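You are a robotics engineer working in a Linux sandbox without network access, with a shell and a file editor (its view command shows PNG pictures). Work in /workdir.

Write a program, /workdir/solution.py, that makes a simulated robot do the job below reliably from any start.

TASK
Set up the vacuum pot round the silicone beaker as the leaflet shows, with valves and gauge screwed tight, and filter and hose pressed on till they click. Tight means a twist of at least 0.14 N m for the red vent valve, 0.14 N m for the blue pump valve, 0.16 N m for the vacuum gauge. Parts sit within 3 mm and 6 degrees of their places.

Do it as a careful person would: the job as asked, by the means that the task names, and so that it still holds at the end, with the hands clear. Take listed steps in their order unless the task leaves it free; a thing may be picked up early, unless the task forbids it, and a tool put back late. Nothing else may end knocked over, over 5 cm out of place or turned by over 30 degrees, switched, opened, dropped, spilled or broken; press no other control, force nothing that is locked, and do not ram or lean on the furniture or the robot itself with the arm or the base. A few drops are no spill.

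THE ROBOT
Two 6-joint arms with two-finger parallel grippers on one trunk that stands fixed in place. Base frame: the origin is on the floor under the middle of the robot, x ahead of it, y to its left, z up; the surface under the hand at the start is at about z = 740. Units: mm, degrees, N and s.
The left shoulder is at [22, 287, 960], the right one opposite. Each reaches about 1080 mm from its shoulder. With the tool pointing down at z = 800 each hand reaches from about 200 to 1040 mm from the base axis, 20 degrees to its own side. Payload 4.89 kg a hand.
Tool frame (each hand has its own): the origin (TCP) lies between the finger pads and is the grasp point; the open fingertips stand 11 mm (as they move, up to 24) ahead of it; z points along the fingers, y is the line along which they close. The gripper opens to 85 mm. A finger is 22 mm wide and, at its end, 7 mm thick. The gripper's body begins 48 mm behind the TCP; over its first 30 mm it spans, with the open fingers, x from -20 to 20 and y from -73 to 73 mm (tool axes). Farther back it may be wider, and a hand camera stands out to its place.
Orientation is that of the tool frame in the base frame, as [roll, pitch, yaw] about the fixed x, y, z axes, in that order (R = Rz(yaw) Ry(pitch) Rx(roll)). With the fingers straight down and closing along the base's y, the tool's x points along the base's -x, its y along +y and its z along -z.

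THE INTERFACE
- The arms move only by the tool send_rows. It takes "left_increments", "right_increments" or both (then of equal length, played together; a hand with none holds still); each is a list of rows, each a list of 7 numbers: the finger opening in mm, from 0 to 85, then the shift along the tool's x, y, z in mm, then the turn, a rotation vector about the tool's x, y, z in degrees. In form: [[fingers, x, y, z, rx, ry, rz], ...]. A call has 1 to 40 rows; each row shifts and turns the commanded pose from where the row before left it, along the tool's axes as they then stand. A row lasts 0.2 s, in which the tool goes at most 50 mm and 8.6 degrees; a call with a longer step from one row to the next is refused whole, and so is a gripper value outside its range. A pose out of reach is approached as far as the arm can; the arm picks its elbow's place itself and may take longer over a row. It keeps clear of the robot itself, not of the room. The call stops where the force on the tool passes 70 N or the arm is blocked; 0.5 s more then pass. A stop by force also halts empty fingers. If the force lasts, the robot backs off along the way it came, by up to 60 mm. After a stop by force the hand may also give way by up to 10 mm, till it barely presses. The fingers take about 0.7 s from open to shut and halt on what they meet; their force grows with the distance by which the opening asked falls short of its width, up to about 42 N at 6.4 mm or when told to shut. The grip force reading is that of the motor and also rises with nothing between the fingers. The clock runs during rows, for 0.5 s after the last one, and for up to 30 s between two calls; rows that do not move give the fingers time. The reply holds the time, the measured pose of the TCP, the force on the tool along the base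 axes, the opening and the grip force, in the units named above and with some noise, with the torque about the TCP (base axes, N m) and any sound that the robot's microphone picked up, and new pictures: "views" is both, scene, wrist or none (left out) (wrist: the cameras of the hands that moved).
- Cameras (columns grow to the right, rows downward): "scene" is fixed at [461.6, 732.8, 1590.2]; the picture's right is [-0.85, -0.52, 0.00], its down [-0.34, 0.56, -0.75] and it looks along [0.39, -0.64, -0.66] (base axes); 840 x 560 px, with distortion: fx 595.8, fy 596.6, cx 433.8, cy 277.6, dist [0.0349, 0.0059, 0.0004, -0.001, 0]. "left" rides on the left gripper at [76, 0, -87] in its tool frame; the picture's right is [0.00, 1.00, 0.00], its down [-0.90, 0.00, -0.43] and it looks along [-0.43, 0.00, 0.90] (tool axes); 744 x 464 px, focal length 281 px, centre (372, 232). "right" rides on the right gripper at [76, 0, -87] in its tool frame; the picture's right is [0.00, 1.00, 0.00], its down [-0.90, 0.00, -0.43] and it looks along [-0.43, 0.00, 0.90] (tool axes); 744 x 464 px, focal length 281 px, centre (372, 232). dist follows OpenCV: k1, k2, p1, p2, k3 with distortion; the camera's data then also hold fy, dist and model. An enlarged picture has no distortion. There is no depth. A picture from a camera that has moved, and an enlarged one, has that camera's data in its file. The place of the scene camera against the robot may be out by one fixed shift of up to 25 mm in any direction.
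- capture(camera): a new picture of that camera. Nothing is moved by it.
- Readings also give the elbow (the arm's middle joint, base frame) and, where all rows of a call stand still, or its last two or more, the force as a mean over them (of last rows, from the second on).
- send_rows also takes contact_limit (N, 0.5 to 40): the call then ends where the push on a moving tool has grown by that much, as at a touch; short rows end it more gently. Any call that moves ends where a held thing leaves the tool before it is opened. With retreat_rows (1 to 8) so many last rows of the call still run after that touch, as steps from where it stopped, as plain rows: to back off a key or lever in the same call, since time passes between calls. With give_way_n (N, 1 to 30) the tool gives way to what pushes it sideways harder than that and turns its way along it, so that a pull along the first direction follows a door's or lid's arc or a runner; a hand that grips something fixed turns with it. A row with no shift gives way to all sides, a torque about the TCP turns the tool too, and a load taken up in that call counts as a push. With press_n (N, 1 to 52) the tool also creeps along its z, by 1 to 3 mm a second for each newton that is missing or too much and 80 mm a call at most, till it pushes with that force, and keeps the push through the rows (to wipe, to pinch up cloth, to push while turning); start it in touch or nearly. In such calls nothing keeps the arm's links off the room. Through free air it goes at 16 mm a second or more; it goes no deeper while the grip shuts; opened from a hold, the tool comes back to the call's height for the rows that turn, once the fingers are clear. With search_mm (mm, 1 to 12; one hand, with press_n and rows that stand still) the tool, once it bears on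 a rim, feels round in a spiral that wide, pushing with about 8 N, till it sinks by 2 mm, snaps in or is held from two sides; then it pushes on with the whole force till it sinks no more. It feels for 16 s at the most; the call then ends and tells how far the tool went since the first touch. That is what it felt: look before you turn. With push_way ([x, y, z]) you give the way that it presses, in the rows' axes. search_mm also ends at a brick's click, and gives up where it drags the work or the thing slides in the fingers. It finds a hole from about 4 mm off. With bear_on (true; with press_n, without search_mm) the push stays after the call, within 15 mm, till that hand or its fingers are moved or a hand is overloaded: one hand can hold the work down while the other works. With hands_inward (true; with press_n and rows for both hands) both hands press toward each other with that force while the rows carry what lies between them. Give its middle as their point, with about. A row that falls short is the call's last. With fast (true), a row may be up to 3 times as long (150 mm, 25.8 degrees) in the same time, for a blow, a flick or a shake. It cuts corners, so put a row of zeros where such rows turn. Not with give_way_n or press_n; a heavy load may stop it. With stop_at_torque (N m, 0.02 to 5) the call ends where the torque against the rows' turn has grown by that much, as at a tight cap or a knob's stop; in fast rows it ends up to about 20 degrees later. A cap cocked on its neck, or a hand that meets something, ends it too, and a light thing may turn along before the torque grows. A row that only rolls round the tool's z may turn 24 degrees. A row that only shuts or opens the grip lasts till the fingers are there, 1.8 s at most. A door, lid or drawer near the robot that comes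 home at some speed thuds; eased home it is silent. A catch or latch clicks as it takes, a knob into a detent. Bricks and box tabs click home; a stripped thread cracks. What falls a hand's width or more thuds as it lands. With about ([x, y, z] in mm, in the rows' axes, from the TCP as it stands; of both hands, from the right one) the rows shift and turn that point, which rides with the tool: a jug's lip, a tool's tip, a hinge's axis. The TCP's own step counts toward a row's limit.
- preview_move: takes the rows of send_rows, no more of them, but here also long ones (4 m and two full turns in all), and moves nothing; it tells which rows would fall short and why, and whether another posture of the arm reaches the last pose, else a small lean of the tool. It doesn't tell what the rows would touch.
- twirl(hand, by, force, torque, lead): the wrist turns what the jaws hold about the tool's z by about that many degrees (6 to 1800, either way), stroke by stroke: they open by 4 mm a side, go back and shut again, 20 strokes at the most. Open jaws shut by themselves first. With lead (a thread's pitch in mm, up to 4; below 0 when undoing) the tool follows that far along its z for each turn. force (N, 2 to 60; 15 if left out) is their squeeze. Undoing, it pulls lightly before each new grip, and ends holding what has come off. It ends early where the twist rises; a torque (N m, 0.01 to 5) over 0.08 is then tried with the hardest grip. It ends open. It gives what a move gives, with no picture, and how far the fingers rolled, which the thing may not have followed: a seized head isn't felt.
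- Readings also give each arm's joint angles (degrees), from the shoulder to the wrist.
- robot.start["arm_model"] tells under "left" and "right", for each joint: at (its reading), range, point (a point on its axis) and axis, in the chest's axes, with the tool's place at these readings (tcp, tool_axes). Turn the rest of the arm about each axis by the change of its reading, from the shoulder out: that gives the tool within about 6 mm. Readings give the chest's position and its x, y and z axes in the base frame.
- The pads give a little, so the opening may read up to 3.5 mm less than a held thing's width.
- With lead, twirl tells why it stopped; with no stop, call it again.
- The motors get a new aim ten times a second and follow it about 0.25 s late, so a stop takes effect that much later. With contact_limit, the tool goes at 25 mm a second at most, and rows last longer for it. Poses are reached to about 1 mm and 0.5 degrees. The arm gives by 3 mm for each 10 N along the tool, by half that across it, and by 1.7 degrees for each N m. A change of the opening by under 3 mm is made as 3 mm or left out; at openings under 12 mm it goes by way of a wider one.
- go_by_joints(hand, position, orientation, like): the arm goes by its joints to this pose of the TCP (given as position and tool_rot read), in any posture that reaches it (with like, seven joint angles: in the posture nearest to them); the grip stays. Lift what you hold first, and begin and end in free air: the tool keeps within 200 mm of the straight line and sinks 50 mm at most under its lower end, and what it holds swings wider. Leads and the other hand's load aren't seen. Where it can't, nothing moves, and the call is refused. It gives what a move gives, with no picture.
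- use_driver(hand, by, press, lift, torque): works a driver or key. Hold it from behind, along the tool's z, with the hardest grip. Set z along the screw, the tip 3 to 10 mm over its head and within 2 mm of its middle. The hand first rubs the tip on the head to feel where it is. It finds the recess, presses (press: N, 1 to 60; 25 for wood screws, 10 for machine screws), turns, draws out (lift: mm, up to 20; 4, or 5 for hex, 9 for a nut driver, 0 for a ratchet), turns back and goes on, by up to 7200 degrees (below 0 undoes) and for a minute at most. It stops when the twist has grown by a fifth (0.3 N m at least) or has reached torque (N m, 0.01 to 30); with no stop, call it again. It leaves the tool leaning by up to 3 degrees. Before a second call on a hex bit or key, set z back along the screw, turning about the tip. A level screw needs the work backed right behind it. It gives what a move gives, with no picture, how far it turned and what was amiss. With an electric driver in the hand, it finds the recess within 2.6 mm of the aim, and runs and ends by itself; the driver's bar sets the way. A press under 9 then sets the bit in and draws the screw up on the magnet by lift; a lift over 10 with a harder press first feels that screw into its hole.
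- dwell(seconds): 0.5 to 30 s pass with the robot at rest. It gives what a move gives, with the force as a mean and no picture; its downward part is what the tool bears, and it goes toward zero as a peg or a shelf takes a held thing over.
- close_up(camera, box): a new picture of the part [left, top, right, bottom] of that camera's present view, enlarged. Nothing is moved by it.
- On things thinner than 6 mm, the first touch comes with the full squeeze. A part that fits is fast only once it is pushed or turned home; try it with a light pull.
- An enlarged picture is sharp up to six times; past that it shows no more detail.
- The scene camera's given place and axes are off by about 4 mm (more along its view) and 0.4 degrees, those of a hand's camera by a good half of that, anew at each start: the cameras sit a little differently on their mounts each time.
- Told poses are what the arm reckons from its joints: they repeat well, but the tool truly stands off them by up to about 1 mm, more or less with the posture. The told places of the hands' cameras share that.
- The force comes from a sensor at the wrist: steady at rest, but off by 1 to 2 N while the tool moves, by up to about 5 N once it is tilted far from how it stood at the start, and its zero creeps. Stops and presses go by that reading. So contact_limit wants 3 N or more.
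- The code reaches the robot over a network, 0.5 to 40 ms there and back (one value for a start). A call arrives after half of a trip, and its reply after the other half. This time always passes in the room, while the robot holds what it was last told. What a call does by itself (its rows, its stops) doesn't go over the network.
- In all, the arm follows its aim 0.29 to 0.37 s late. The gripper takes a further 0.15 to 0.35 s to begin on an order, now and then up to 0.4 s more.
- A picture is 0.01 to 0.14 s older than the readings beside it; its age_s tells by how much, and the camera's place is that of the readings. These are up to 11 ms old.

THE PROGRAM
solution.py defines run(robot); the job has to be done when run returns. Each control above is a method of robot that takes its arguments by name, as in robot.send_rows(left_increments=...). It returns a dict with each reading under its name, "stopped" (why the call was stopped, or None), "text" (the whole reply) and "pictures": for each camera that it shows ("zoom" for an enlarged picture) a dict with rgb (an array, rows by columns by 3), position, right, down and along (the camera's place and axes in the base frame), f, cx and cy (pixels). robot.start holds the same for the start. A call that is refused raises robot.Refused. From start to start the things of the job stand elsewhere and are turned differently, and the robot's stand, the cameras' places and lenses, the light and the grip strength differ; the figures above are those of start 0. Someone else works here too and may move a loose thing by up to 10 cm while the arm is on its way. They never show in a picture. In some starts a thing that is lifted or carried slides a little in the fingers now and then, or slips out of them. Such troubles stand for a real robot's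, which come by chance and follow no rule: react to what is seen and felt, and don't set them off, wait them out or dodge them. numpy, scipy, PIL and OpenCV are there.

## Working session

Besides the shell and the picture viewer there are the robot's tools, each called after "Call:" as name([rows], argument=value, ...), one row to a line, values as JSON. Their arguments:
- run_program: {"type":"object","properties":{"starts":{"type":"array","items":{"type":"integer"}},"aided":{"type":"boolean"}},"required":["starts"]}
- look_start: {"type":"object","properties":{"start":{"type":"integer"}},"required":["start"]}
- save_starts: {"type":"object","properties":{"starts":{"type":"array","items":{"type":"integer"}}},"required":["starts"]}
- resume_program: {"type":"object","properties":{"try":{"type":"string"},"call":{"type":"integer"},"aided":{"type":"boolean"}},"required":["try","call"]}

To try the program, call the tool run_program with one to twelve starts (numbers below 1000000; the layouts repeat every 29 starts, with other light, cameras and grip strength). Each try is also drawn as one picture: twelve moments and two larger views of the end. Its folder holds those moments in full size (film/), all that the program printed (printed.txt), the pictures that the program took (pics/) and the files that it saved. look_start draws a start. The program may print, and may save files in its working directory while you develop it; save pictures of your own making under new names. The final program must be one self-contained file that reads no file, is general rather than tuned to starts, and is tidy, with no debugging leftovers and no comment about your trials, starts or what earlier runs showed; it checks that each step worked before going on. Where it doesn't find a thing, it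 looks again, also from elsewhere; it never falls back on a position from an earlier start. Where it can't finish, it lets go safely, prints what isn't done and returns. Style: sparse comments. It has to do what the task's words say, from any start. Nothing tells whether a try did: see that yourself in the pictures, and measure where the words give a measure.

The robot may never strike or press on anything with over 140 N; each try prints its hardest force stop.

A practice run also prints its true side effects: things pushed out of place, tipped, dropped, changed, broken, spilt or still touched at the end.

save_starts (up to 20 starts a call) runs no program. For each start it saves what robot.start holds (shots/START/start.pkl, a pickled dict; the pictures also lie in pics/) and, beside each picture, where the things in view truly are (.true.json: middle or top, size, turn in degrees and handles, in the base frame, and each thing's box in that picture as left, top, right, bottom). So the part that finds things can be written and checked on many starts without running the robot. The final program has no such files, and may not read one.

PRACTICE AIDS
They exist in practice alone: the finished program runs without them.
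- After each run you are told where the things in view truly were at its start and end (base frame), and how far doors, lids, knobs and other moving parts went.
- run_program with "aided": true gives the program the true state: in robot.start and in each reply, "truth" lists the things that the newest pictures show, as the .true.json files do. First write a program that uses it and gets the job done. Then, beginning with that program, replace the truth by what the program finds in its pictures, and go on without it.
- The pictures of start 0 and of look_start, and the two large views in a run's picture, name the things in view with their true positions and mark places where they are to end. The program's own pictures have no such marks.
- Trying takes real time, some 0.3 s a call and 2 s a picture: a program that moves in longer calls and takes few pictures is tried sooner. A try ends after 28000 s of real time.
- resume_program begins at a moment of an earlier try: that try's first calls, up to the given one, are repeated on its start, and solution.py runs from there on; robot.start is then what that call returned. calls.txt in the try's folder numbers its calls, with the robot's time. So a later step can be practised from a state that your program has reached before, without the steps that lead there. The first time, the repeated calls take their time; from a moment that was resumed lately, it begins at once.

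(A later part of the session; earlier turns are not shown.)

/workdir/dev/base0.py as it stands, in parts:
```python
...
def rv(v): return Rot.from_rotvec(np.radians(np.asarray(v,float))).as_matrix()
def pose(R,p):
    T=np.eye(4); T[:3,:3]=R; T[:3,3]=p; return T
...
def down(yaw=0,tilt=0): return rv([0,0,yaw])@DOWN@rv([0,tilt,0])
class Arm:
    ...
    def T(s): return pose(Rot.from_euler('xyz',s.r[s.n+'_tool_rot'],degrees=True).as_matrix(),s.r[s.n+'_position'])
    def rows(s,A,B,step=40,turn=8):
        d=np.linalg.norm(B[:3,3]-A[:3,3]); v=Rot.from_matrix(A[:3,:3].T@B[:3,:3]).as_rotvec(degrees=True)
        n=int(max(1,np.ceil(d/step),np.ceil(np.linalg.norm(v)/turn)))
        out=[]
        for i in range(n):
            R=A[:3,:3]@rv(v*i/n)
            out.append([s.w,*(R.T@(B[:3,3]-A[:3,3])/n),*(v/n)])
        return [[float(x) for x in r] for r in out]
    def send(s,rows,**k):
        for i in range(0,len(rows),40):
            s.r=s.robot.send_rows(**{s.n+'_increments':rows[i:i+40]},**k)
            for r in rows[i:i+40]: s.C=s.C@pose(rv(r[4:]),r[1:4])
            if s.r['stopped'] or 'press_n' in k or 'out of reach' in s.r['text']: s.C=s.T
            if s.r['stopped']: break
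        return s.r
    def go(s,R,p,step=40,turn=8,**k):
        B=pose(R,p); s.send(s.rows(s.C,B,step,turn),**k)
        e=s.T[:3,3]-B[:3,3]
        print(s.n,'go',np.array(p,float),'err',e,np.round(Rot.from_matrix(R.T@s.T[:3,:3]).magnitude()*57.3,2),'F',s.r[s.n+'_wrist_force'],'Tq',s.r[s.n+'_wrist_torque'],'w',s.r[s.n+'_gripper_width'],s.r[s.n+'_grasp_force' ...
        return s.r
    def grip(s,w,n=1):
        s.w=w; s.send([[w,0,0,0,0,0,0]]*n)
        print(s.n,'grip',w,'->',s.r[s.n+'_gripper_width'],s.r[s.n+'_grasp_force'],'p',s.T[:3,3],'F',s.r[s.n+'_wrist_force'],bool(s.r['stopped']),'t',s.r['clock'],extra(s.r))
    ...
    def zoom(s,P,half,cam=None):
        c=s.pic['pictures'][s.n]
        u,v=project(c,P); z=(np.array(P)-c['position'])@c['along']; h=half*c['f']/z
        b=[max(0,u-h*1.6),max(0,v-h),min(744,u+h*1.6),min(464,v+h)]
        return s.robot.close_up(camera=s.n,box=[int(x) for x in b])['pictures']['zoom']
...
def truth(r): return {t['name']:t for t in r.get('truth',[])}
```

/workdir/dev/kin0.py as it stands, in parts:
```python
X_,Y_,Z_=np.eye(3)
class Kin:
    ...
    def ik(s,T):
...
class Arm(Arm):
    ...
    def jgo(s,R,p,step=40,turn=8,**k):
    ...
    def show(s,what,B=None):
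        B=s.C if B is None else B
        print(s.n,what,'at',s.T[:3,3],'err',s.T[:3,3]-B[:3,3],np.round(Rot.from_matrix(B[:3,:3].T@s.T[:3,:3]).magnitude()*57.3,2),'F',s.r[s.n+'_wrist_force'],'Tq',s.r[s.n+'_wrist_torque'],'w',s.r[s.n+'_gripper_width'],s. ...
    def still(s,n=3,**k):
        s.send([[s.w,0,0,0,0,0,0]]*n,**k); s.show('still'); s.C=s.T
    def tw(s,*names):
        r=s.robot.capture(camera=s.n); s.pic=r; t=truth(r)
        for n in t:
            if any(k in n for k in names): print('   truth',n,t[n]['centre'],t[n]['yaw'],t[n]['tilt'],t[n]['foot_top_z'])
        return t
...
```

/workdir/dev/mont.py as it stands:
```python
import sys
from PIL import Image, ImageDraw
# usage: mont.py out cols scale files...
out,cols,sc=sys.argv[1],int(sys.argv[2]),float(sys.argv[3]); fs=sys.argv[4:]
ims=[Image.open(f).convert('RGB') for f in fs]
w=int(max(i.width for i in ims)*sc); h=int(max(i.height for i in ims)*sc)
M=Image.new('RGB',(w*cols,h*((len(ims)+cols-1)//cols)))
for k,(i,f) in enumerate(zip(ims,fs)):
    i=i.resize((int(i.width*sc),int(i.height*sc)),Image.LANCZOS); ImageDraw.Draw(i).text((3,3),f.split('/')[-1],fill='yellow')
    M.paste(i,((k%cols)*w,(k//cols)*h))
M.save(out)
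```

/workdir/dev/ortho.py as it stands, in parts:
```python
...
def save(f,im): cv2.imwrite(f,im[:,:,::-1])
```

View /workdir/v/a.png

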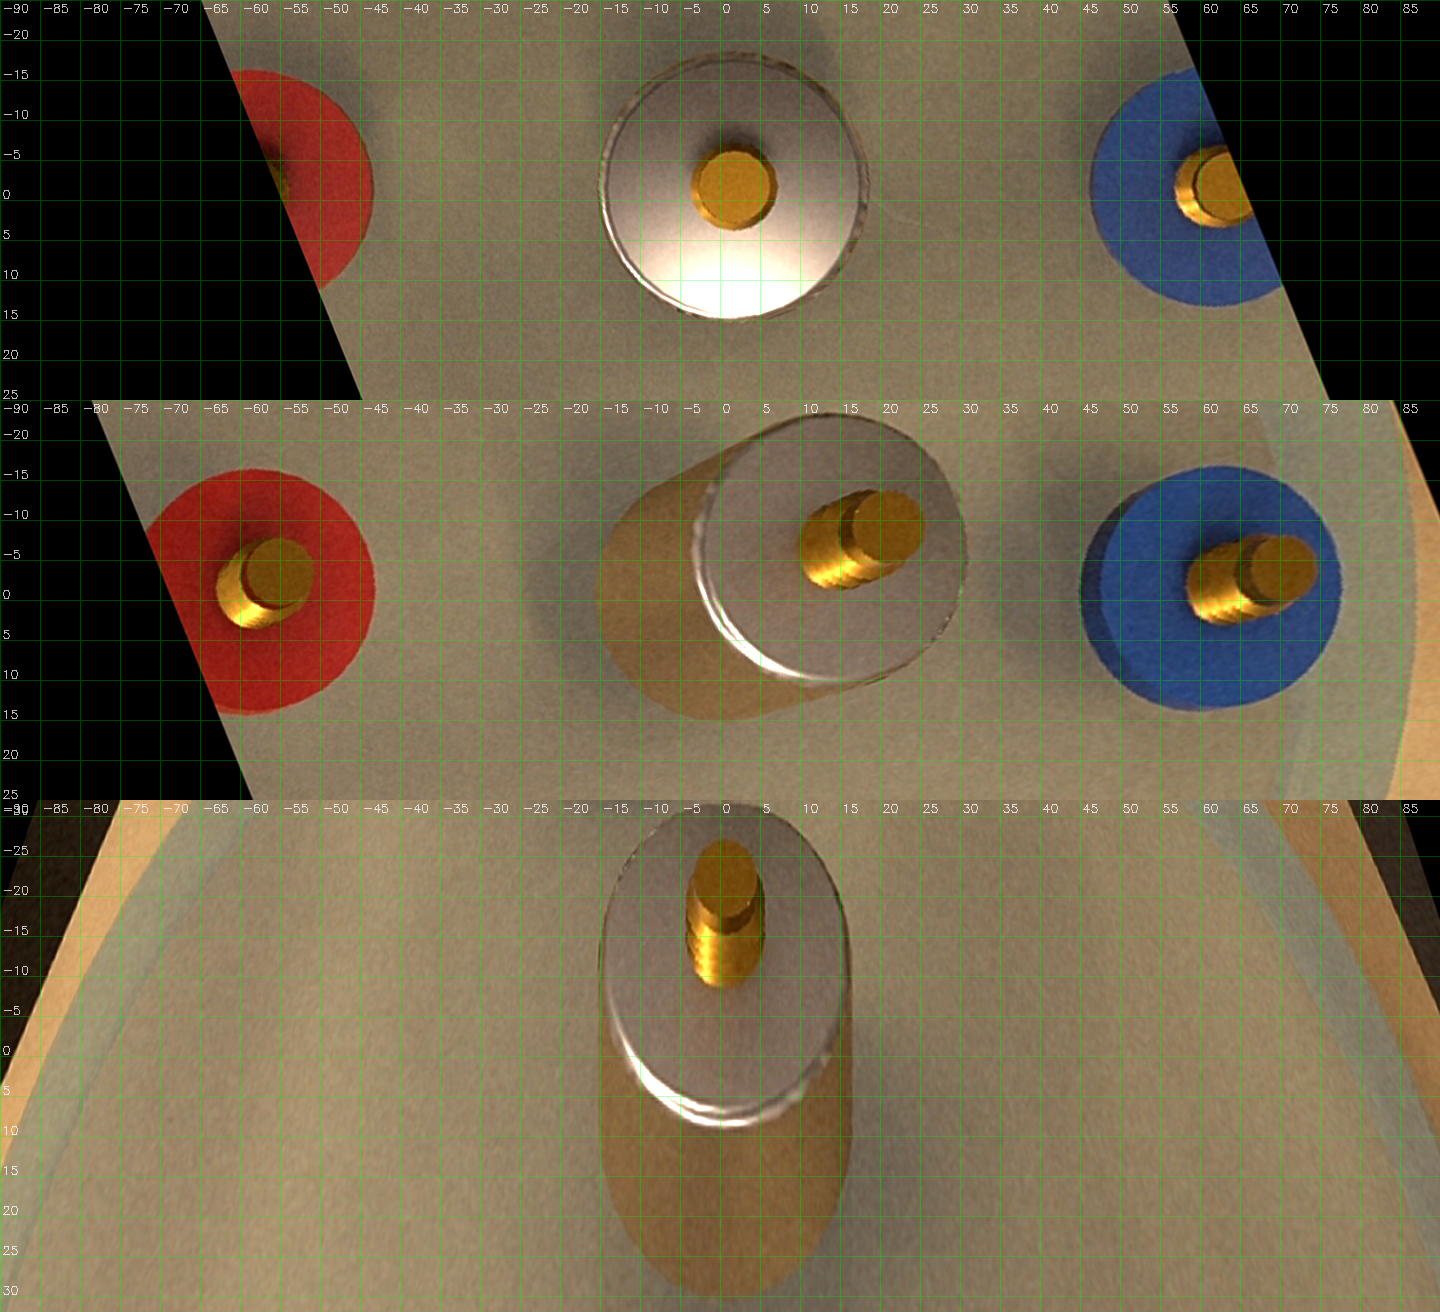

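View /workdir/v/b.png

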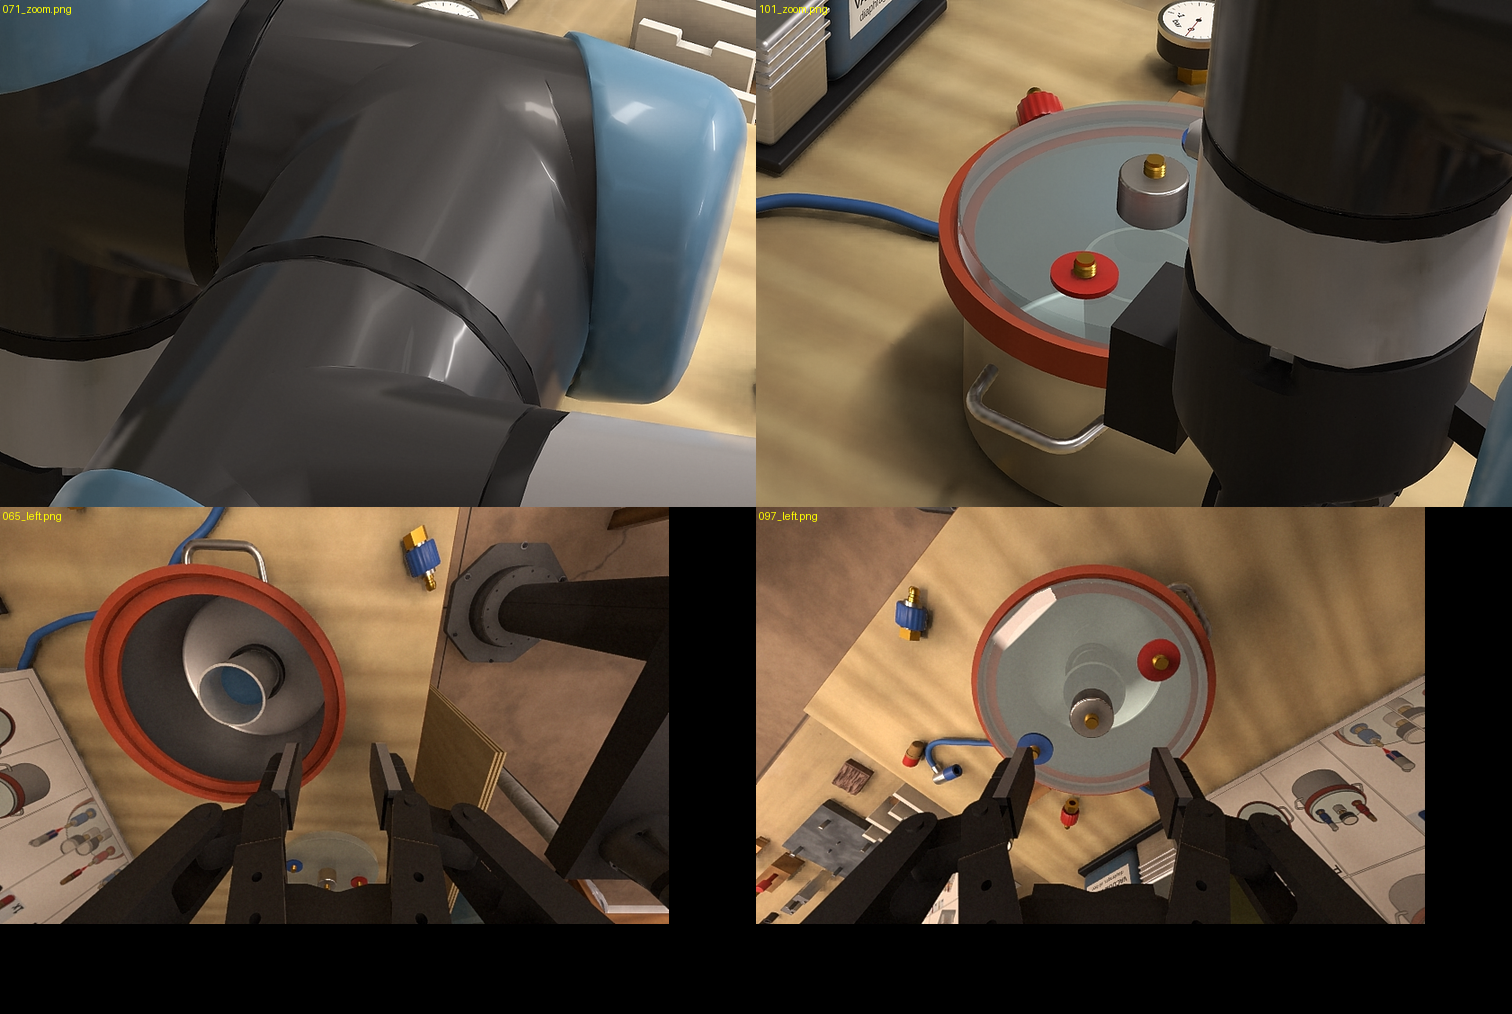

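```bash
cd /workdir/dev; cat >> kin0.py <<'E'
def tip(w): return 24-56.83+np.sqrt(57.15**2-(w/2-6)**2)
def az(a): return np.array([np.cos(np.radians(a)),np.sin(np.radians(a)),0])
def lean(a,t,top=True):
    # hand leaning toward azimuth a by t degrees; camera on the upper side when top
    h=az(a); t=np.radians(t); z=-h*np.sin(t)-Z_*np.cos(t); x=-h*np.cos(t)+Z_*np.sin(t)
    if not top: x=-x
    return np.c_[x,np.cross(z,x),z]
E
cat > e4.py <<'E'
def run(robot):
    L=Arm(robot,'left'); R=Arm(robot,'right')
    L.jgo(down(),[520,420,1150])
    P=np.array([787,30.,0]); port=P+60*az(-92)
    n=az(118); c=np.array([616,-77,891.5])-3*n
    G=lean(118,45); z=G[:,2]; p=c-(tip(27)-6)*z
    R.grip(42)
    R.jgo(G,p-80*z+[0,0,40]); R.still(); R.go(G,p-15*z,step=20); R.still(); R.go(G,p); R.still(); R.tw('valve'); R.grip(0); R.tw('valve'); R.zoom(c,35)
    R.go(G,p+[0,0,170],step=20); R.still(); R.tw('valve')
    H=lean(-150,45,False); z=H[:,2]; off=-(tip(27)-6)*z
    R.jgo(H,port+[0,0,1008+24+30]+off); R.still(); R.go(H,port+[0,0,1008+24+4]+off,step=10); R.still(); R.tw('valve'); R.zoom(port+[0,0,1025],35)
    R.go(H,port+[0,0,998+24]+off,step=1,contact_limit=4); R.still(); R.tw('valve'); R.zoom(port+[0,0,1025],35)
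    print('base z',R.T[2,3]-off[2]-24)
    R.still(press_n=10,push_way=list(H.T@-Z_)); R.tw('valve'); R.zoom(port+[0,0,1025],35)
    print('base z',R.T[2,3]-off[2]-24)
    R.grip(42); R.tw('valve'); R.zoom(port+[0,0,1025],35)
    R.go(H,R.T[:3,3]-50*z+[0,0,20],step=10); R.still(); R.tw('valve'); R.zoom(port+[0,0,1025],35)
E
cat base0.py kin0.py e4.py > ../solution.py; cat > /tmp/c.py <<'E'
exec(open('/workdir/solution.py').read())
K=Kin(None,'right'); print(K.ik(pose(lean(118,45),[616,-77,900])),K.ik(pose(lean(-150,45,False),[785,-30,1040])))
E
python3 /tmp/c.py
```

```text
[ 34.83  35.96  88.35 117.54 134.6  -80.39] [ 15.97  31.09  86.64 161.86  80.13 -10.02]
```

Call:
resume_program(try="007_start0", call=82, aided=true)

```text
start 0: the program ran to its end; ended at 136 s after 35 calls; force stops 0; side effects: none; picture: runs/008_start0/film.png
truly, at the start (base frame, mm): vacuum pot middle [787.0, 30.0, 929.0], turned -92.0 degrees; silicone beaker middle [633.0, 115.0, 918.0], turned 71.0 degrees; rubber gasket middle [940.0, 270.0, 887.0], turned -90.0 degrees; acrylic lid middle [712.0, 385.0, 899.0], turned -22.0 degrees; red vent valve middle [940.0, -144.0, 891.0], turned 129.0 degrees; blue pump valve middle [616.0, -77.0, 891.0], turned -62.0 degrees; vacuum gauge middle [893.0, -247.0, 897.0], turned 138.0 degrees; air filter middle [719.0, -233.0, 887.0], turned 106.0 degrees; blue hose coupler middle [766.0, -227.0, 886.0], turned 166.0 degrees; gauge block middle [855.0, -170.0, 885.0], turned -90.0 degrees
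truly, at the end (base frame, mm): vacuum pot middle [787.0, 30.0, 929.0], turned -92.0 degrees; silicone beaker middle [788.0, 30.0, 926.0], turned 71.0 degrees; rubber gasket middle [788.0, 31.0, 982.0], turned -90.0 degrees; acrylic lid middle [790.0, 32.0, 1005.0], turned -91.0 degrees; red vent valve middle [940.0, -144.0, 891.0], turned 129.0 degrees; blue pump valve middle [799.0, -71.0, 891.0], turned -103.0 degrees; vacuum gauge middle [893.0, -247.0, 897.0], turned 138.0 degrees; blue hose coupler middle [766.0, -227.0, 887.0], turned 166.0 degrees; gauge block middle [855.0, -170.0, 885.0], turned -90.0 degrees; blue vacuum hose middle [910.0, -70.0, 888.0]; vacuum pump middle [1100.0, -124.0, 944.0], turned -87.0 degrees
 0.08 F [-0.3, -0.7, -1.6] Tq [0.05, -0.11, 0.02] w 26.6 42.0 False t 117.3 []
right still at [ 611.   -69.3 1074. ] err [-0.49 -0.78 -0.1 ] 0.15 F [-0.1, -0.6, -1.7] Tq [0.04, -0.09, 0.0] w 26.6 42.1 t 118.6 []
   truth red vent valve [940.0, -144.0, 891.0] 129.0 90 [878.0, 905.0]
   truth blue pump valve [616.0, -78.0, 1061.0] -143.0 90 [1048.0, 1075.0]
right jgo at [ 774.1  -35.7 1075.2] err [0.11 0.57 0.6 ] 0.23 F [-1.0, -0.7, -2.3] Tq [0.11, -0.16, -0.01] w 26.6 41.6 t 122.8 []
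right still at [ 774.   -35.5 1075. ] err [0.01 0.77 0.4 ] 0.3 F [-0.4, -0.8, -2.0] Tq [0.11, -0.07, 0.03] w 26.6 42.1 t 124.0 []
right go [ 773.99  -36.27 1048.6 ] err [-0.29  0.07 -0.3 ] 0.35 F [-0.3, -1.0, -2.1] Tq [0.14, -0.1, 0.07] w 26.6 41.4 False t 125.3 []
right still at [ 773.7  -36.1 1048.4] err [-0.29  0.17 -0.2 ] 0.35 F [-0.4, -0.6, -2.2] Tq [0.1, -0.11, 0.03] w 26.6 41.0 t 126.6 []
   truth red vent valve [940.0, -144.0, 891.0] 129.0 90 [878.0, 905.0]
   truth blue pump valve [785.0, -29.0, 1038.0] -149.0 6 [1010.0, 1066.0]
right go [ 773.99  -36.27 1034.6 ] err [-0.29  0.17 13.3 ] 0.35 F [0.0, 0.0, -0.8] Tq [0.07, -0.13, -0.01] w 26.6 41.6 True t 128.1 ['stopped in row 5 (right hand): the force on the tool changed by as much as was asked; ']
right still at [ 773.7  -36.1 1047.9] err [0. 0. 0.] 0.0 F [-0.4, -0.3, -1.0] Tq [0.09, -0.15, 0.0] w 26.6 41.8 t 129.4 []
   truth red vent valve [940.0, -144.0, 891.0] 129.0 90 [878.0, 905.0]
   truth blue pump valve [785.0, -29.0, 1037.0] -149.0 6 [1009.0, 1065.0]
base z 1011.2953007061476
right still at [ 773.4  -36.3 1047.4] err [0. 0. 0.] 0.0 F [-0.4, -0.6, 12.0] Tq [0.17, -0.34, -0.02] w 26.6 42.0 t 130.7 []
   truth red vent valve [940.0, -144.0, 891.0] 129.0 90 [878.0, 905.0]
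   truth blue pump valve [785.0, -29.0, 1037.0] -149.0 5 [1009.0, 1065.0]
base z 1010.7953007061476
right grip 42 -> 42.5 0.1 p [ 773.4  -36.3 1047.4] F [-0.8, -0.7, -1.2] False t 132.9 ['heard: thud']
   truth red vent valve [940.0, -144.0, 891.0] 129.0 90 [878.0, 905.0]
   truth blue pump valve [800.0, -69.0, 892.0] -107.0 86 [871.0, 913.0]
right go [ 742.78  -53.98 1102.76] err [ 1.72  0.78 -7.16] 1.22 F [0.0, -0.8, -2.3] Tq [0.15, -0.14, 0.05] w 42.5 0.0 False t 135.1 []
right still at [ 744.5  -53.1 1095.6] err [ 1.72  0.88 -7.16] 1.22 F [0.2, -0.2, -2.4] Tq [0.09, -0.12, 0.01] w 42.5 0.0 t 136.3 []
   truth red vent valve [940.0, -144.0, 891.0] 129.0 90 [878.0, 905.0]
   truth blue pump valve [799.0, -71.0, 891.0] -103.0 90 [872.0, 910.0]
```

```bash
cd /workdir; d=$(ls -d runs/* | tail -1); echo $d; grep -v leaflet $d/printed.txt | head -12; ls $d/pics | grep png | tr '\n' ' '; tail -4 $d/calls.txt; python3 dev/mont.py v/a.png 3 0.7 $(ls $d/pics/*zoom.png)
```

```text
runs/008_start0
left jgo at [ 519.9  419.9 1150.3] err [-0.1 -0.1  0.3] 0.32 F [-0.2, 0.0, -0.4] Tq [0.01, -0.03, 0.01] w 59.9 0.0 t 101.1 []
right grip 42 -> 42.5 0.0 p [ 591.9 -324.2 1164.2] F [0.7, 0.2, -0.5] False t 102.5 []
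right jgo at [ 585.1  -18.1 1000.7] err [0.17 0.47 0.03] 0.13 F [0.2, -1.4, -0.9] Tq [0.11, -0.06, 0.02] w 42.5 0.0 t 106.5 []
right still at [ 585.   -18.1 1000.7] err [0.07 0.47 0.03] 0.1 F [0.0, -1.3, -1.1] Tq [0.1, -0.1, 0.03] w 42.5 0.0 t 107.7 []
right go [606.51 -59.15 914.71] err [ 0.09 -0.55 -0.31] 0.1 F [0.3, -1.1, -1.5] Tq [0.02, -0.09, -0.03] w 42.5 0.2 False t 109.4 []
right still at [606.7 -59.8 914.6] err [ 0.19 -0.65 -0.11] 0.1 F [-0.1, -0.9, -1.7] Tq [-0.02, -0.14, 0.0] w 42.5 0.0 t 110.7 []
right go [611.49 -68.52 904.1 ] err [ 0.31  0.82 -0.1 ] 0.1 F [-0.2, -0.8, -1.1] Tq [0.03, -0.11, 0.04] w 42.5 0.1 False t 111.5 []
right still at [611.7 -67.5 904.2] err [0.21 1.02 0.1 ] 0.1 F [0.0, -1.1, -1.1] Tq [0.06, -0.09, 0.03] w 42.5 0.1 t 112.8 []
   truth red vent valve [940.0, -144.0, 891.0] 129.0 90 [878.0, 905.0]
   truth blue pump valve [616.0, -77.0, 891.0] -62.0 90 [878.0, 905.0]
right grip 0 -> 26.6 41.9 p [611.7 -67.5 904.2] F [0.0, -1.2, -1.0] False t 114.8 []
   truth red vent valve [940.0, -144.0, 891.0] 129.0 90 [878.0, 905.0]
111_right.png 113_right.png 114_zoom.png 117_right.png 123_right.png 124_zoom.png 128_right.png 129_zoom.png 131_right.png 132_zoom.png 134_right.png 135_zoom.png 139_right.png 140_zoom.png 114 135.1 s send_rows
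115 136.3 s send_rows
116 136.4 s capture
117 136.4 s close_up
```

View /workdir/v/a.png

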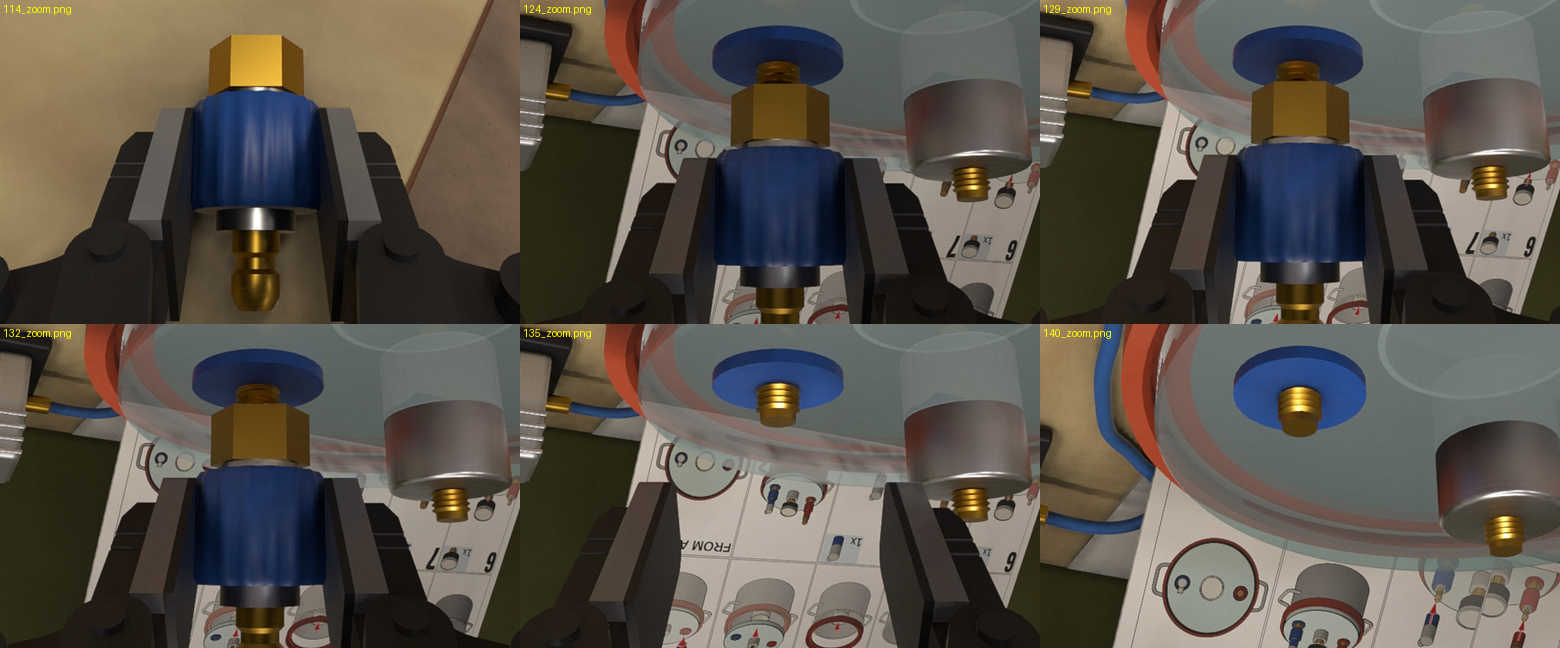

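```bash
cd /workdir/dev; cat > e5.py <<'E'
def run(robot):
    L=Arm(robot,'left'); R=Arm(robot,'right')
    L.jgo(down(),[520,420,1150]); L.still()
    for d in ([20,0,0],[0,0,0],[0,20,0],[0,0,0],[0,0,20],[0,0,0],[.3,0,0],[.6,0,0],[.9,0,0],[1.2,0,0],[.9,0,0],[.6,0,0],[0,0,0]):
        L.go(down(),np.array([520,420,1150])+d)
    P=np.array([787,30.,0]); port=P+60*az(-92)
    n=az(118); c=np.array([616,-77,891.5])-3*n
    G=lean(118,45); z=G[:,2]; p=c-(tip(27)-6)*z
    R.grip(42)
    R.jgo(G,p-80*z+[0,0,40]); R.go(G,p-15*z,step=20); R.go(G,p); R.grip(0); R.tw('blue pump')
    R.go(G,p+[0,0,50],step=20); R.tw('blue pump')
    H=lean(-120,45,False); z=H[:,2]; off=-(tip(27)-6)*z; S=np.array([620,-100,0])
    R.jgo(H,S+[0,0,878+24+40]+off); R.go(H,S+[0,0,878+24+6]+off,step=10); R.tw('blue pump')
    R.go(H,S+[0,0,878+24-4]+off,step=1,contact_limit=4); R.grip(42)
    R.go(H,R.T[:3,3]-50*z+[0,0,30],step=10); t=R.tw('blue pump')
    c=np.array(t['blue pump valve']['centre']); c[2]=0; D=down(0)
    R.jgo(D,c+[0,0,1000]); R.still(); R.go(D,c+[0,0,878+15+tip(27)],step=20); R.grip(0); R.tw('blue pump')
    h=15+tip(27)
    R.go(D,c+[0,0,1025+h],step=30); R.go(D,port+[0,0,1025+h],step=30); R.go(D,port+[0,0,1014+h],step=10); R.tw('blue pump','lid'); R.zoom(port+[0,0,1020],30)
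    R.go(D,port+[0,0,1000+h],step=1,contact_limit=4); print('base',R.T[2,3]-h); R.tw('blue pump','lid')
    R.still(press_n=8); print('base',R.T[2,3]-h); R.tw('blue pump','lid'); R.zoom(port+[0,0,1020],30)
    R.send([[0,0,0,0,0,0,20]]*9,press_n=6); R.show('turn'); print('base',R.T[2,3]-h); R.tw('blue pump','lid'); R.zoom(port+[0,0,1020],30)
E
cat base0.py kin0.py e5.py > ../solution.py
```

```text
(no output)
```

Call:
resume_program(try="007_start0", call=82, aided=true)

```text
start 0: the program ran to its end; ended at 155 s after 48 calls; force stops 0; side effects: vp lid is still touched; picture: runs/009_start0/film.png
truly, at the start (base frame, mm): vacuum pot middle [787.0, 30.0, 929.0], turned -92.0 degrees; silicone beaker middle [633.0, 115.0, 918.0], turned 71.0 degrees; rubber gasket middle [940.0, 270.0, 887.0], turned -90.0 degrees; acrylic lid middle [712.0, 385.0, 899.0], turned -22.0 degrees; red vent valve middle [940.0, -144.0, 891.0], turned 129.0 degrees; blue pump valve middle [616.0, -77.0, 891.0], turned -62.0 degrees; vacuum gauge middle [893.0, -247.0, 897.0], turned 138.0 degrees; air filter middle [719.0, -233.0, 887.0], turned 106.0 degrees; blue hose coupler middle [766.0, -227.0, 886.0], turned 166.0 degrees; gauge block middle [855.0, -170.0, 885.0], turned -90.0 degrees
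truly, at the end (base frame, mm): vacuum pot middle [787.0, 30.0, 929.0], turned -92.0 degrees; silicone beaker middle [788.0, 30.0, 926.0], turned 71.0 degrees; rubber gasket middle [787.0, 31.0, 982.0], turned -90.0 degrees; acrylic lid middle [787.0, 30.0, 1005.0], turned -92.0 degrees; red vent valve middle [940.0, -144.0, 891.0], turned 129.0 degrees; blue pump valve middle [629.0, -84.0, 891.0], turned -33.0 degrees; vacuum gauge middle [893.0, -247.0, 897.0], turned 138.0 degrees; air filter middle [719.0, -233.0, 887.0], turned 106.0 degrees; blue hose coupler middle [766.0, -227.0, 886.0], turned 166.0 degrees; blue vacuum hose middle [910.0, -70.0, 887.0]; gauge block middle [855.0, -170.0, 885.0], turned -90.0 degrees; vacuum pump middle [1100.0, -124.0, 944.0], turned -87.0 degrees; vacuum pot leaflet middle [1143.0, 238.0, 1010.0], turned -90.0 degrees
26.3 42.2 False t 132.4 []
right grip 42 -> 42.2 0.0 p [ 613.7 -110.5  910.6] F [0.5, -0.2, -1.7] False t 133.7 []
right go [ 596.02 -141.12  975.96] err [-0.12 -0.08  0.04] 0.08 F [0.0, -0.3, -1.6] Tq [0.1, 0.03, 0.01] w 42.2 0.0 False t 136.0 []
   truth blue pump valve [628.0, -87.0, 891.0] -24.0 90 [874.0, 909.0]
right jgo at [628.  -86.5 999.9] err [ 0.   0.5 -0.1] 0.36 F [0.8, 0.0, -1.0] Tq [0.0, 0.13, 0.0] w 42.2 0.1 t 138.9 []
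right still at [ 628.1  -86.6 1000. ] err [0.1 0.4 0. ] 0.37 F [0.7, 0.1, -1.0] Tq [-0.02, 0.11, 0.0] w 42.2 0.1 t 140.2 []
right go [628.   -87.   916.83] err [-0.8   0.1   3.67] 0.44 F [-0.2, 1.6, 7.2] Tq [-0.16, 0.08, -0.01] w 42.5 1.5 False t 141.8 []
right grip 0 -> 0.0 31.8 p [628.2 -86.9 928. ] F [-2.9, -0.1, 22.7] False t 143.5 []
   truth blue pump valve [630.0, -84.0, 891.0] -33.0 90 [875.0, 907.0]
right go [ 628.    -87.   1063.83] err [ -0.4   -0.3  -64.93] 0.37 F [1.1, 0.6, -0.5] Tq [-0.08, 0.15, 0.0] w 0.0 30.0 True t 144.7 ['stopped in row 3 (right hand): the held thing left the tool; the commanded pose is now the measured one']
right go [ 784.91  -29.96 1063.83] err [-0.11  0.16  0.17] 0.14 F [0.3, 0.8, -0.9] Tq [-0.12, 0.04, 0.0] w 0.0 29.7 False t 146.5 []
right go [ 784.91  -29.96 1052.83] err [-0.01 -0.14  0.17] 0.1 F [-0.7, 0.0, -0.1] Tq [0.0, -0.08, 0.01] w 0.0 30.4 False t 147.6 []
   truth acrylic lid [787.0, 30.0, 1005.0] -92.0 0 [984.0, 1027.0]
   truth blue pump valve [629.0, -84.0, 891.0] -33.0 90 [875.0, 907.0]
right go [ 784.91  -29.96 1038.83] err [ 0.09 -0.24  0.37] 0.1 F [0.6, 0.6, -0.5] Tq [-0.09, 0.08, 0.0] w 0.0 29.9 False t 151.2 []
base 1000.3742633089994
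   truth acrylic lid [787.0, 30.0, 1005.0] -92.0 0 [984.0, 1027.0]
   truth blue pump valve [629.0, -84.0, 891.0] -33.0 90 [875.0, 907.0]
right still at [ 784.8  -30.2 1033.5] err [0. 0. 0.] 0.0 F [0.5, 0.2, 9.6] Tq [-0.06, 0.07, 0.0] w 0.0 32.0 t 152.5 []
base 994.6742633089993
   truth acrylic lid [787.0, 30.0, 1005.0] -92.0 0 [984.0, 1027.0]
   truth blue pump valve [629.0, -84.0, 891.0] -33.0 90 [875.0, 907.0]
right turn at [ 784.8  -30.3 1033.5] err [0. 0. 0.] 0.0 F [-0.7, 1.7, 8.6] Tq [-0.06, 0.01, 0.05] w 0.0 31.6 t 154.8 ['right hand out of reach, approached as far as the arm can: row 8 (row 8: joint 6 at its end (1 is at the shoulder); short by 0.0 mm and 3.0 degrees)']
base 994.6742633089993
   truth acrylic lid [787.0, 30.0, 1005.0] -92.0 0 [984.0, 1027.0]
   truth blue pump valve [629.0, -84.0, 891.0] -33.0 90 [875.0, 907.0]
```

```bash
cd /workdir; d=$(ls -d runs/* | tail -1); echo $d; grep -v leaflet $d/printed.txt | head -24 | cut -c1-150; ls $d/pics | grep png | tr '\n' ' '; tail -12 $d/calls.txt; python3 dev/mont.py v/a.png 3 0.7 $(ls $d/pics/*zoom.png)
```

```text
runs/009_start0
left jgo at [ 519.9  419.9 1150.3] err [-0.1 -0.1  0.3] 0.32 F [-0.2, 0.0, -0.4] Tq [0.01, -0.03, 0.01] w 59.9 0.0 t 101.1 []
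left still at [ 520.2  419.7 1150.2] err [ 0.2 -0.3  0.2] 0.2 F [-0.1, 0.0, -0.1] Tq [0.01, -0.03, 0.01] w 59.9 0.0 t 102.3 []
left go [ 540.  420. 1150.] err [-0.1 -0.2  0.3] 0.54 F [-1.9, 0.0, 0.1] Tq [-0.01, -0.29, 0.04] w 59.9 0.1 False t 103.2 []
left go [ 520.  420. 1150.] err [0.  0.  0.3] 0.32 F [-0.3, 0.0, 0.1] Tq [0.03, -0.07, 0.0] w 59.9 0.0 False t 104.1 []
left go [ 520.  440. 1150.] err [-0.3 -0.6  0.8] 0.32 F [-0.4, 0.0, -0.2] Tq [0.02, -0.06, 0.02] w 59.9 0.0 False t 105.0 []
left go [ 520.  420. 1150.] err [-0.4  0.5  0.4] 0.36 F [-1.4, -0.1, 0.3] Tq [0.03, -0.19, 0.01] w 59.9 0.1 False t 105.8 []
left go [ 520.  420. 1170.] err [-0.1  0.4  0. ] 0.36 F [-0.5, -0.9, -0.5] Tq [0.12, -0.08, 0.02] w 59.9 0.0 False t 106.7 []
left go [ 520.  420. 1150.] err [-0.1  0.4  0.4] 0.41 F [-1.0, -0.4, 0.1] Tq [0.08, -0.17, 0.05] w 59.9 0.1 False t 107.6 []
left go [ 520.3  420.  1150. ] err [-0.3  0.4  0.5] 0.32 F [-1.0, -0.4, 0.0] Tq [0.08, -0.16, 0.04] w 59.9 0.1 False t 108.5 []
left go [ 520.6  420.  1150. ] err [-0.6  0.4  0.5] 0.32 F [-1.0, -0.2, 0.0] Tq [0.05, -0.16, 0.04] w 59.9 0.1 False t 109.3 []
left go [ 520.9  420.  1150. ] err [0.1 0.1 0.4] 0.36 F [-0.9, -0.3, 0.2] Tq [0.06, -0.16, 0.04] w 59.9 0.1 False t 110.2 []
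left go [ 521.2  420.  1150. ] err [-0.3  0.2  0.5] 0.32 F [-0.7, -0.5, 0.1] Tq [0.08, -0.13, 0.03] w 59.9 0.0 False t 111.1 []
left go [ 520.9  420.  1150. ] err [0.  0.2 0.5] 0.32 F [-1.1, -0.4, 0.1] Tq [0.07, -0.19, 0.04] w 59.9 0.0 False t 111.9 []
left go [ 520.6  420.  1150. ] err [0.3 0.2 0.5] 0.32 F [-0.9, -0.2, 0.2] Tq [0.04, -0.15, 0.04] w 59.9 0.2 False t 112.8 []
left go [ 520.  420. 1150.] err [-0.1 -0.3  0.4] 0.32 F [-0.6, 0.2, 0.0] Tq [-0.01, -0.1, 0.03] w 59.9 0.1 False t 113.7 []
right grip 42 -> 42.5 0.1 p [ 591.9 -324.3 1164.2] F [0.3, 0.5, -0.5] False t 115.2 []
right jgo at [ 584.9  -18.3 1001. ] err [-0.03  0.27  0.33] 0.18 F [-0.2, -0.9, -1.7] Tq [0.0, -0.14, 0.02] w 42.5 0.0 t 119.1 []
right go [606.51 -59.15 914.71] err [ 0.09  0.05 -0.61] 0.2 F [-0.6, -0.5, -1.3] Tq [0.0, -0.15, 0.03] w 42.5 0.0 False t 120.7 []
right go [611.49 -68.52 904.1 ] err [-0.29  0.12 -0.1 ] 0.1 F [0.2, -0.3, -1.5] Tq [-0.07, -0.11, -0.04] w 42.5 0.0 False t 121.6 []
right grip 0 -> 26.6 41.8 p [611.2 -68.4 904.2] F [0.5, -0.3, -1.1] False t 123.1 []
   truth blue pump valve [616.0, -77.0, 891.0] -151.0 90 [878.0, 905.0]
right go [611.49 -68.52 954.1 ] err [ 0.21 -0.08 -0.2 ] 0.1 F [-0.1, -1.3, -1.8] Tq [0.08, -0.12, 0.0] w 26.6 41.9 False t 124.4 []
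   truth blue pump valve [616.0, -77.0, 941.0] -145.0 90 [927.0, 955.0]
right jgo at [ 613.6 -110.6  955. ] err [-0.1   0.32  0.4 ] 0.13 F [0.2, -0.2, -1.5] Tq [0.05, 0.06, 0.04] w 26.3 41.8 t 128.2 []
125_right.png 127_right.png 131_right.png 136_right.png 142_right.png 146_right.png 147_zoom.png 150_right.png 152_right.png 153_zoom.png 155_right.png 156_zoom.png 119 146.5 s send_rows
120 147.6 s send_rows
121 147.6 s capture
122 147.7 s close_up
123 151.2 s send_rows
124 151.2 s capture
125 152.5 s send_rows
126 152.5 s capture
127 152.5 s close_up
128 154.8 s send_rows
129 154.8 s capture
130 154.9 s close_up
```

View /workdir/v/a.png

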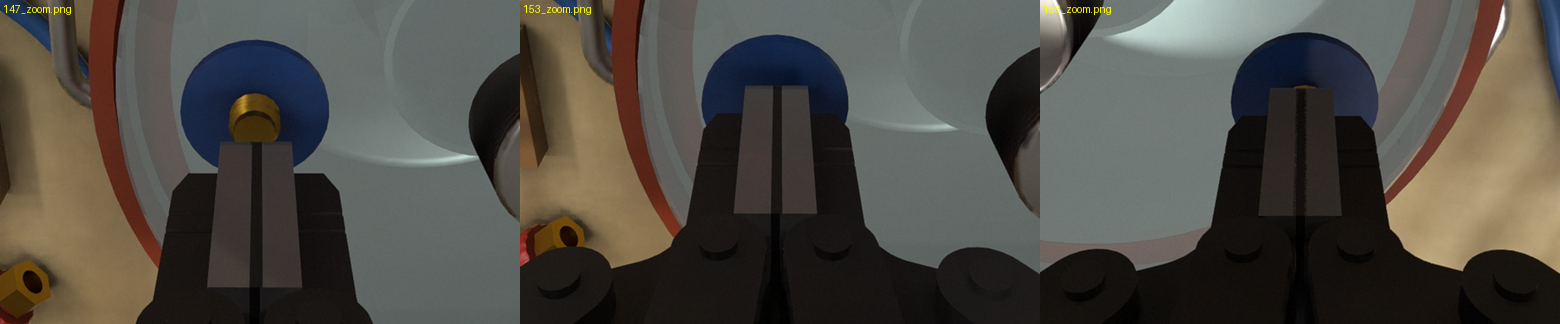

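```bash
cd /workdir; d=$(ls -d runs/* | tail -1); grep -v leaflet $d/printed.txt | sed -n 24,32p | cut -c1-250;  python3 - <<'E'
from PIL import Image
d='runs/009_start0/pics/'
M=Image.new('RGB',(1600,500))
for i,f in enumerate(['125','127','131','136']):
    M.paste(Image.open(d+f+'_right.png').crop((292,200,452,400)).resize((400,500),Image.LANCZOS),(i*400,0))
M.save('v/a.png')
E
```

```text
right jgo at [ 613.6 -110.6  955. ] err [-0.1   0.32  0.4 ] 0.13 F [0.2, -0.2, -1.5] Tq [0.05, 0.06, 0.04] w 26.3 41.8 t 128.2 []
right go [ 613.7  -110.92  920.6 ] err [ 0.    0.12 -0.1 ] 0.08 F [0.0, -0.2, -1.6] Tq [0.05, 0.05, 0.0] w 26.3 41.9 False t 129.7 []
   truth blue pump valve [619.0, -101.0, 913.0] -101.0 41 [882.0, 944.0]
right go [ 613.7  -110.92  910.6 ] err [0.   0.32 1.  ] 0.0 F [0.2, -0.3, 1.0] Tq [0.13, 0.06, 0.05] w 26.3 42.2 False t 132.4 []
right grip 42 -> 42.2 0.0 p [ 613.7 -110.5  910.6] F [0.5, -0.2, -1.7] False t 133.7 []
right go [ 596.02 -141.12  975.96] err [-0.12 -0.08  0.04] 0.08 F [0.0, -0.3, -1.6] Tq [0.1, 0.03, 0.01] w 42.2 0.0 False t 136.0 []
   truth blue pump valve [628.0, -87.0, 891.0] -24.0 90 [874.0, 909.0]
right jgo at [628.  -86.5 999.9] err [ 0.   0.5 -0.1] 0.36 F [0.8, 0.0, -1.0] Tq [0.0, 0.13, 0.0] w 42.2 0.1 t 138.9 []
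right still at [ 628.1  -86.6 1000. ] err [0.1 0.4 0. ] 0.37 F [0.7, 0.1, -1.0] Tq [-0.02, 0.11, 0.0] w 42.2 0.1 t 140.2 []
```

View /workdir/v/a.png

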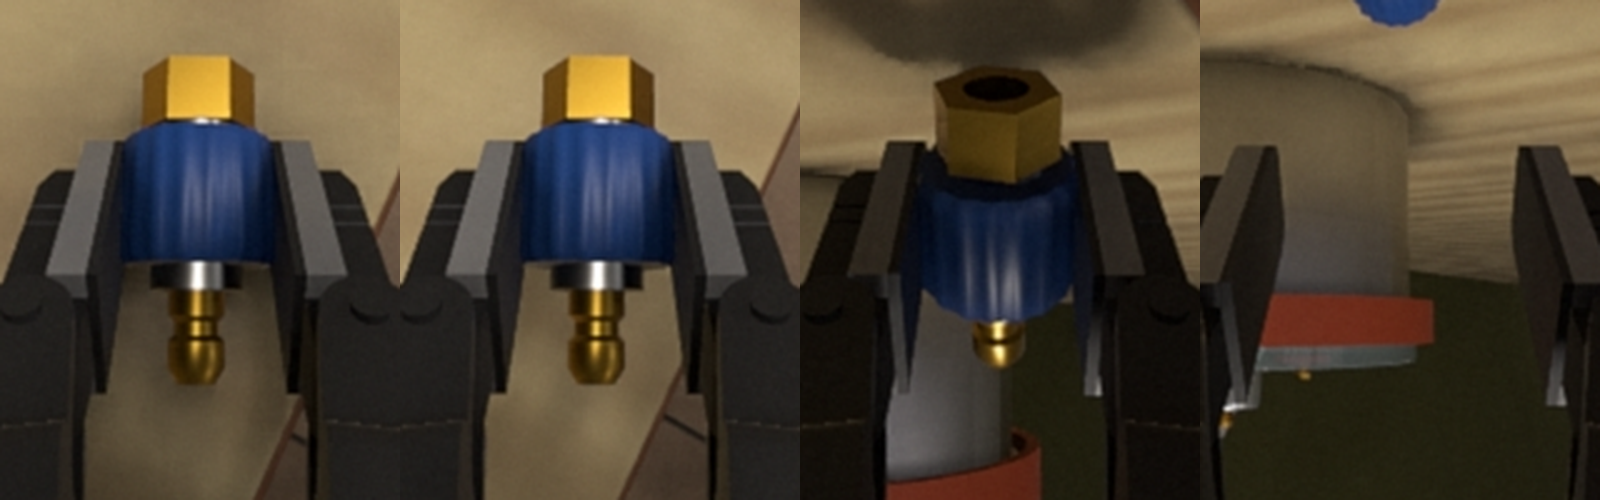

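```bash
cd /workdir/dev; cat > e6.py <<'E'
def run(robot):
    L=Arm(robot,'left'); R=Arm(robot,'right')
    n=az(118); c0=np.array([616,-77,891.5])
    def mv(Rm,p,**k):
        R.send(R.rows(R.C,pose(Rm,p),**k))
    def tell(tag):
        t=truth(robot.capture(camera='right'))['blue pump valve']; print(tag,t['centre'],t['yaw'],t['tilt'],'w',R.r['right_gripper_width'],'t',R.r['clock'])
    first=True
    for t,s,d,turn in ((45,24,6,3),(45,20,6,8),(30,22,8,8),(45,24,6,8)):
        print('== tilt',t,'s',s,'d',d,'turn',turn)
        c=c0+(s-27)*n
        G=lean(118,t); z=G[:,2]; p=c-(tip(27)-d)*z
        R.grip(42)
        if first: R.jgo(G,p-80*z+[0,0,40]); first=False
        mv(G,p-15*z,step=20); mv(G,p); R.grip(0)
        up=np.array([0,0,80.]); mv(G,p+up,step=20); tell('lifted')
        for a in (45,90,0):
            Rm=G@rv([0,-a,0]) if (G@rv([0,-10,0])@G.T@n)[2]>0 else G@rv([0,a,0])
            mv(Rm,c+up-(tip(27)-d)*Rm[:,2],turn=turn); tell(f'turned {a}')
        mv(G,p+[0,0,1],step=20); R.grip(42); mv(G,p-15*z); tell('down')
        c0=np.array(truth(robot.capture(camera='right'))['blue pump valve']['centre']); c0[2]=891.5
E
cat base0.py kin0.py e6.py > ../solution.py
```

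```text
(no output)
```

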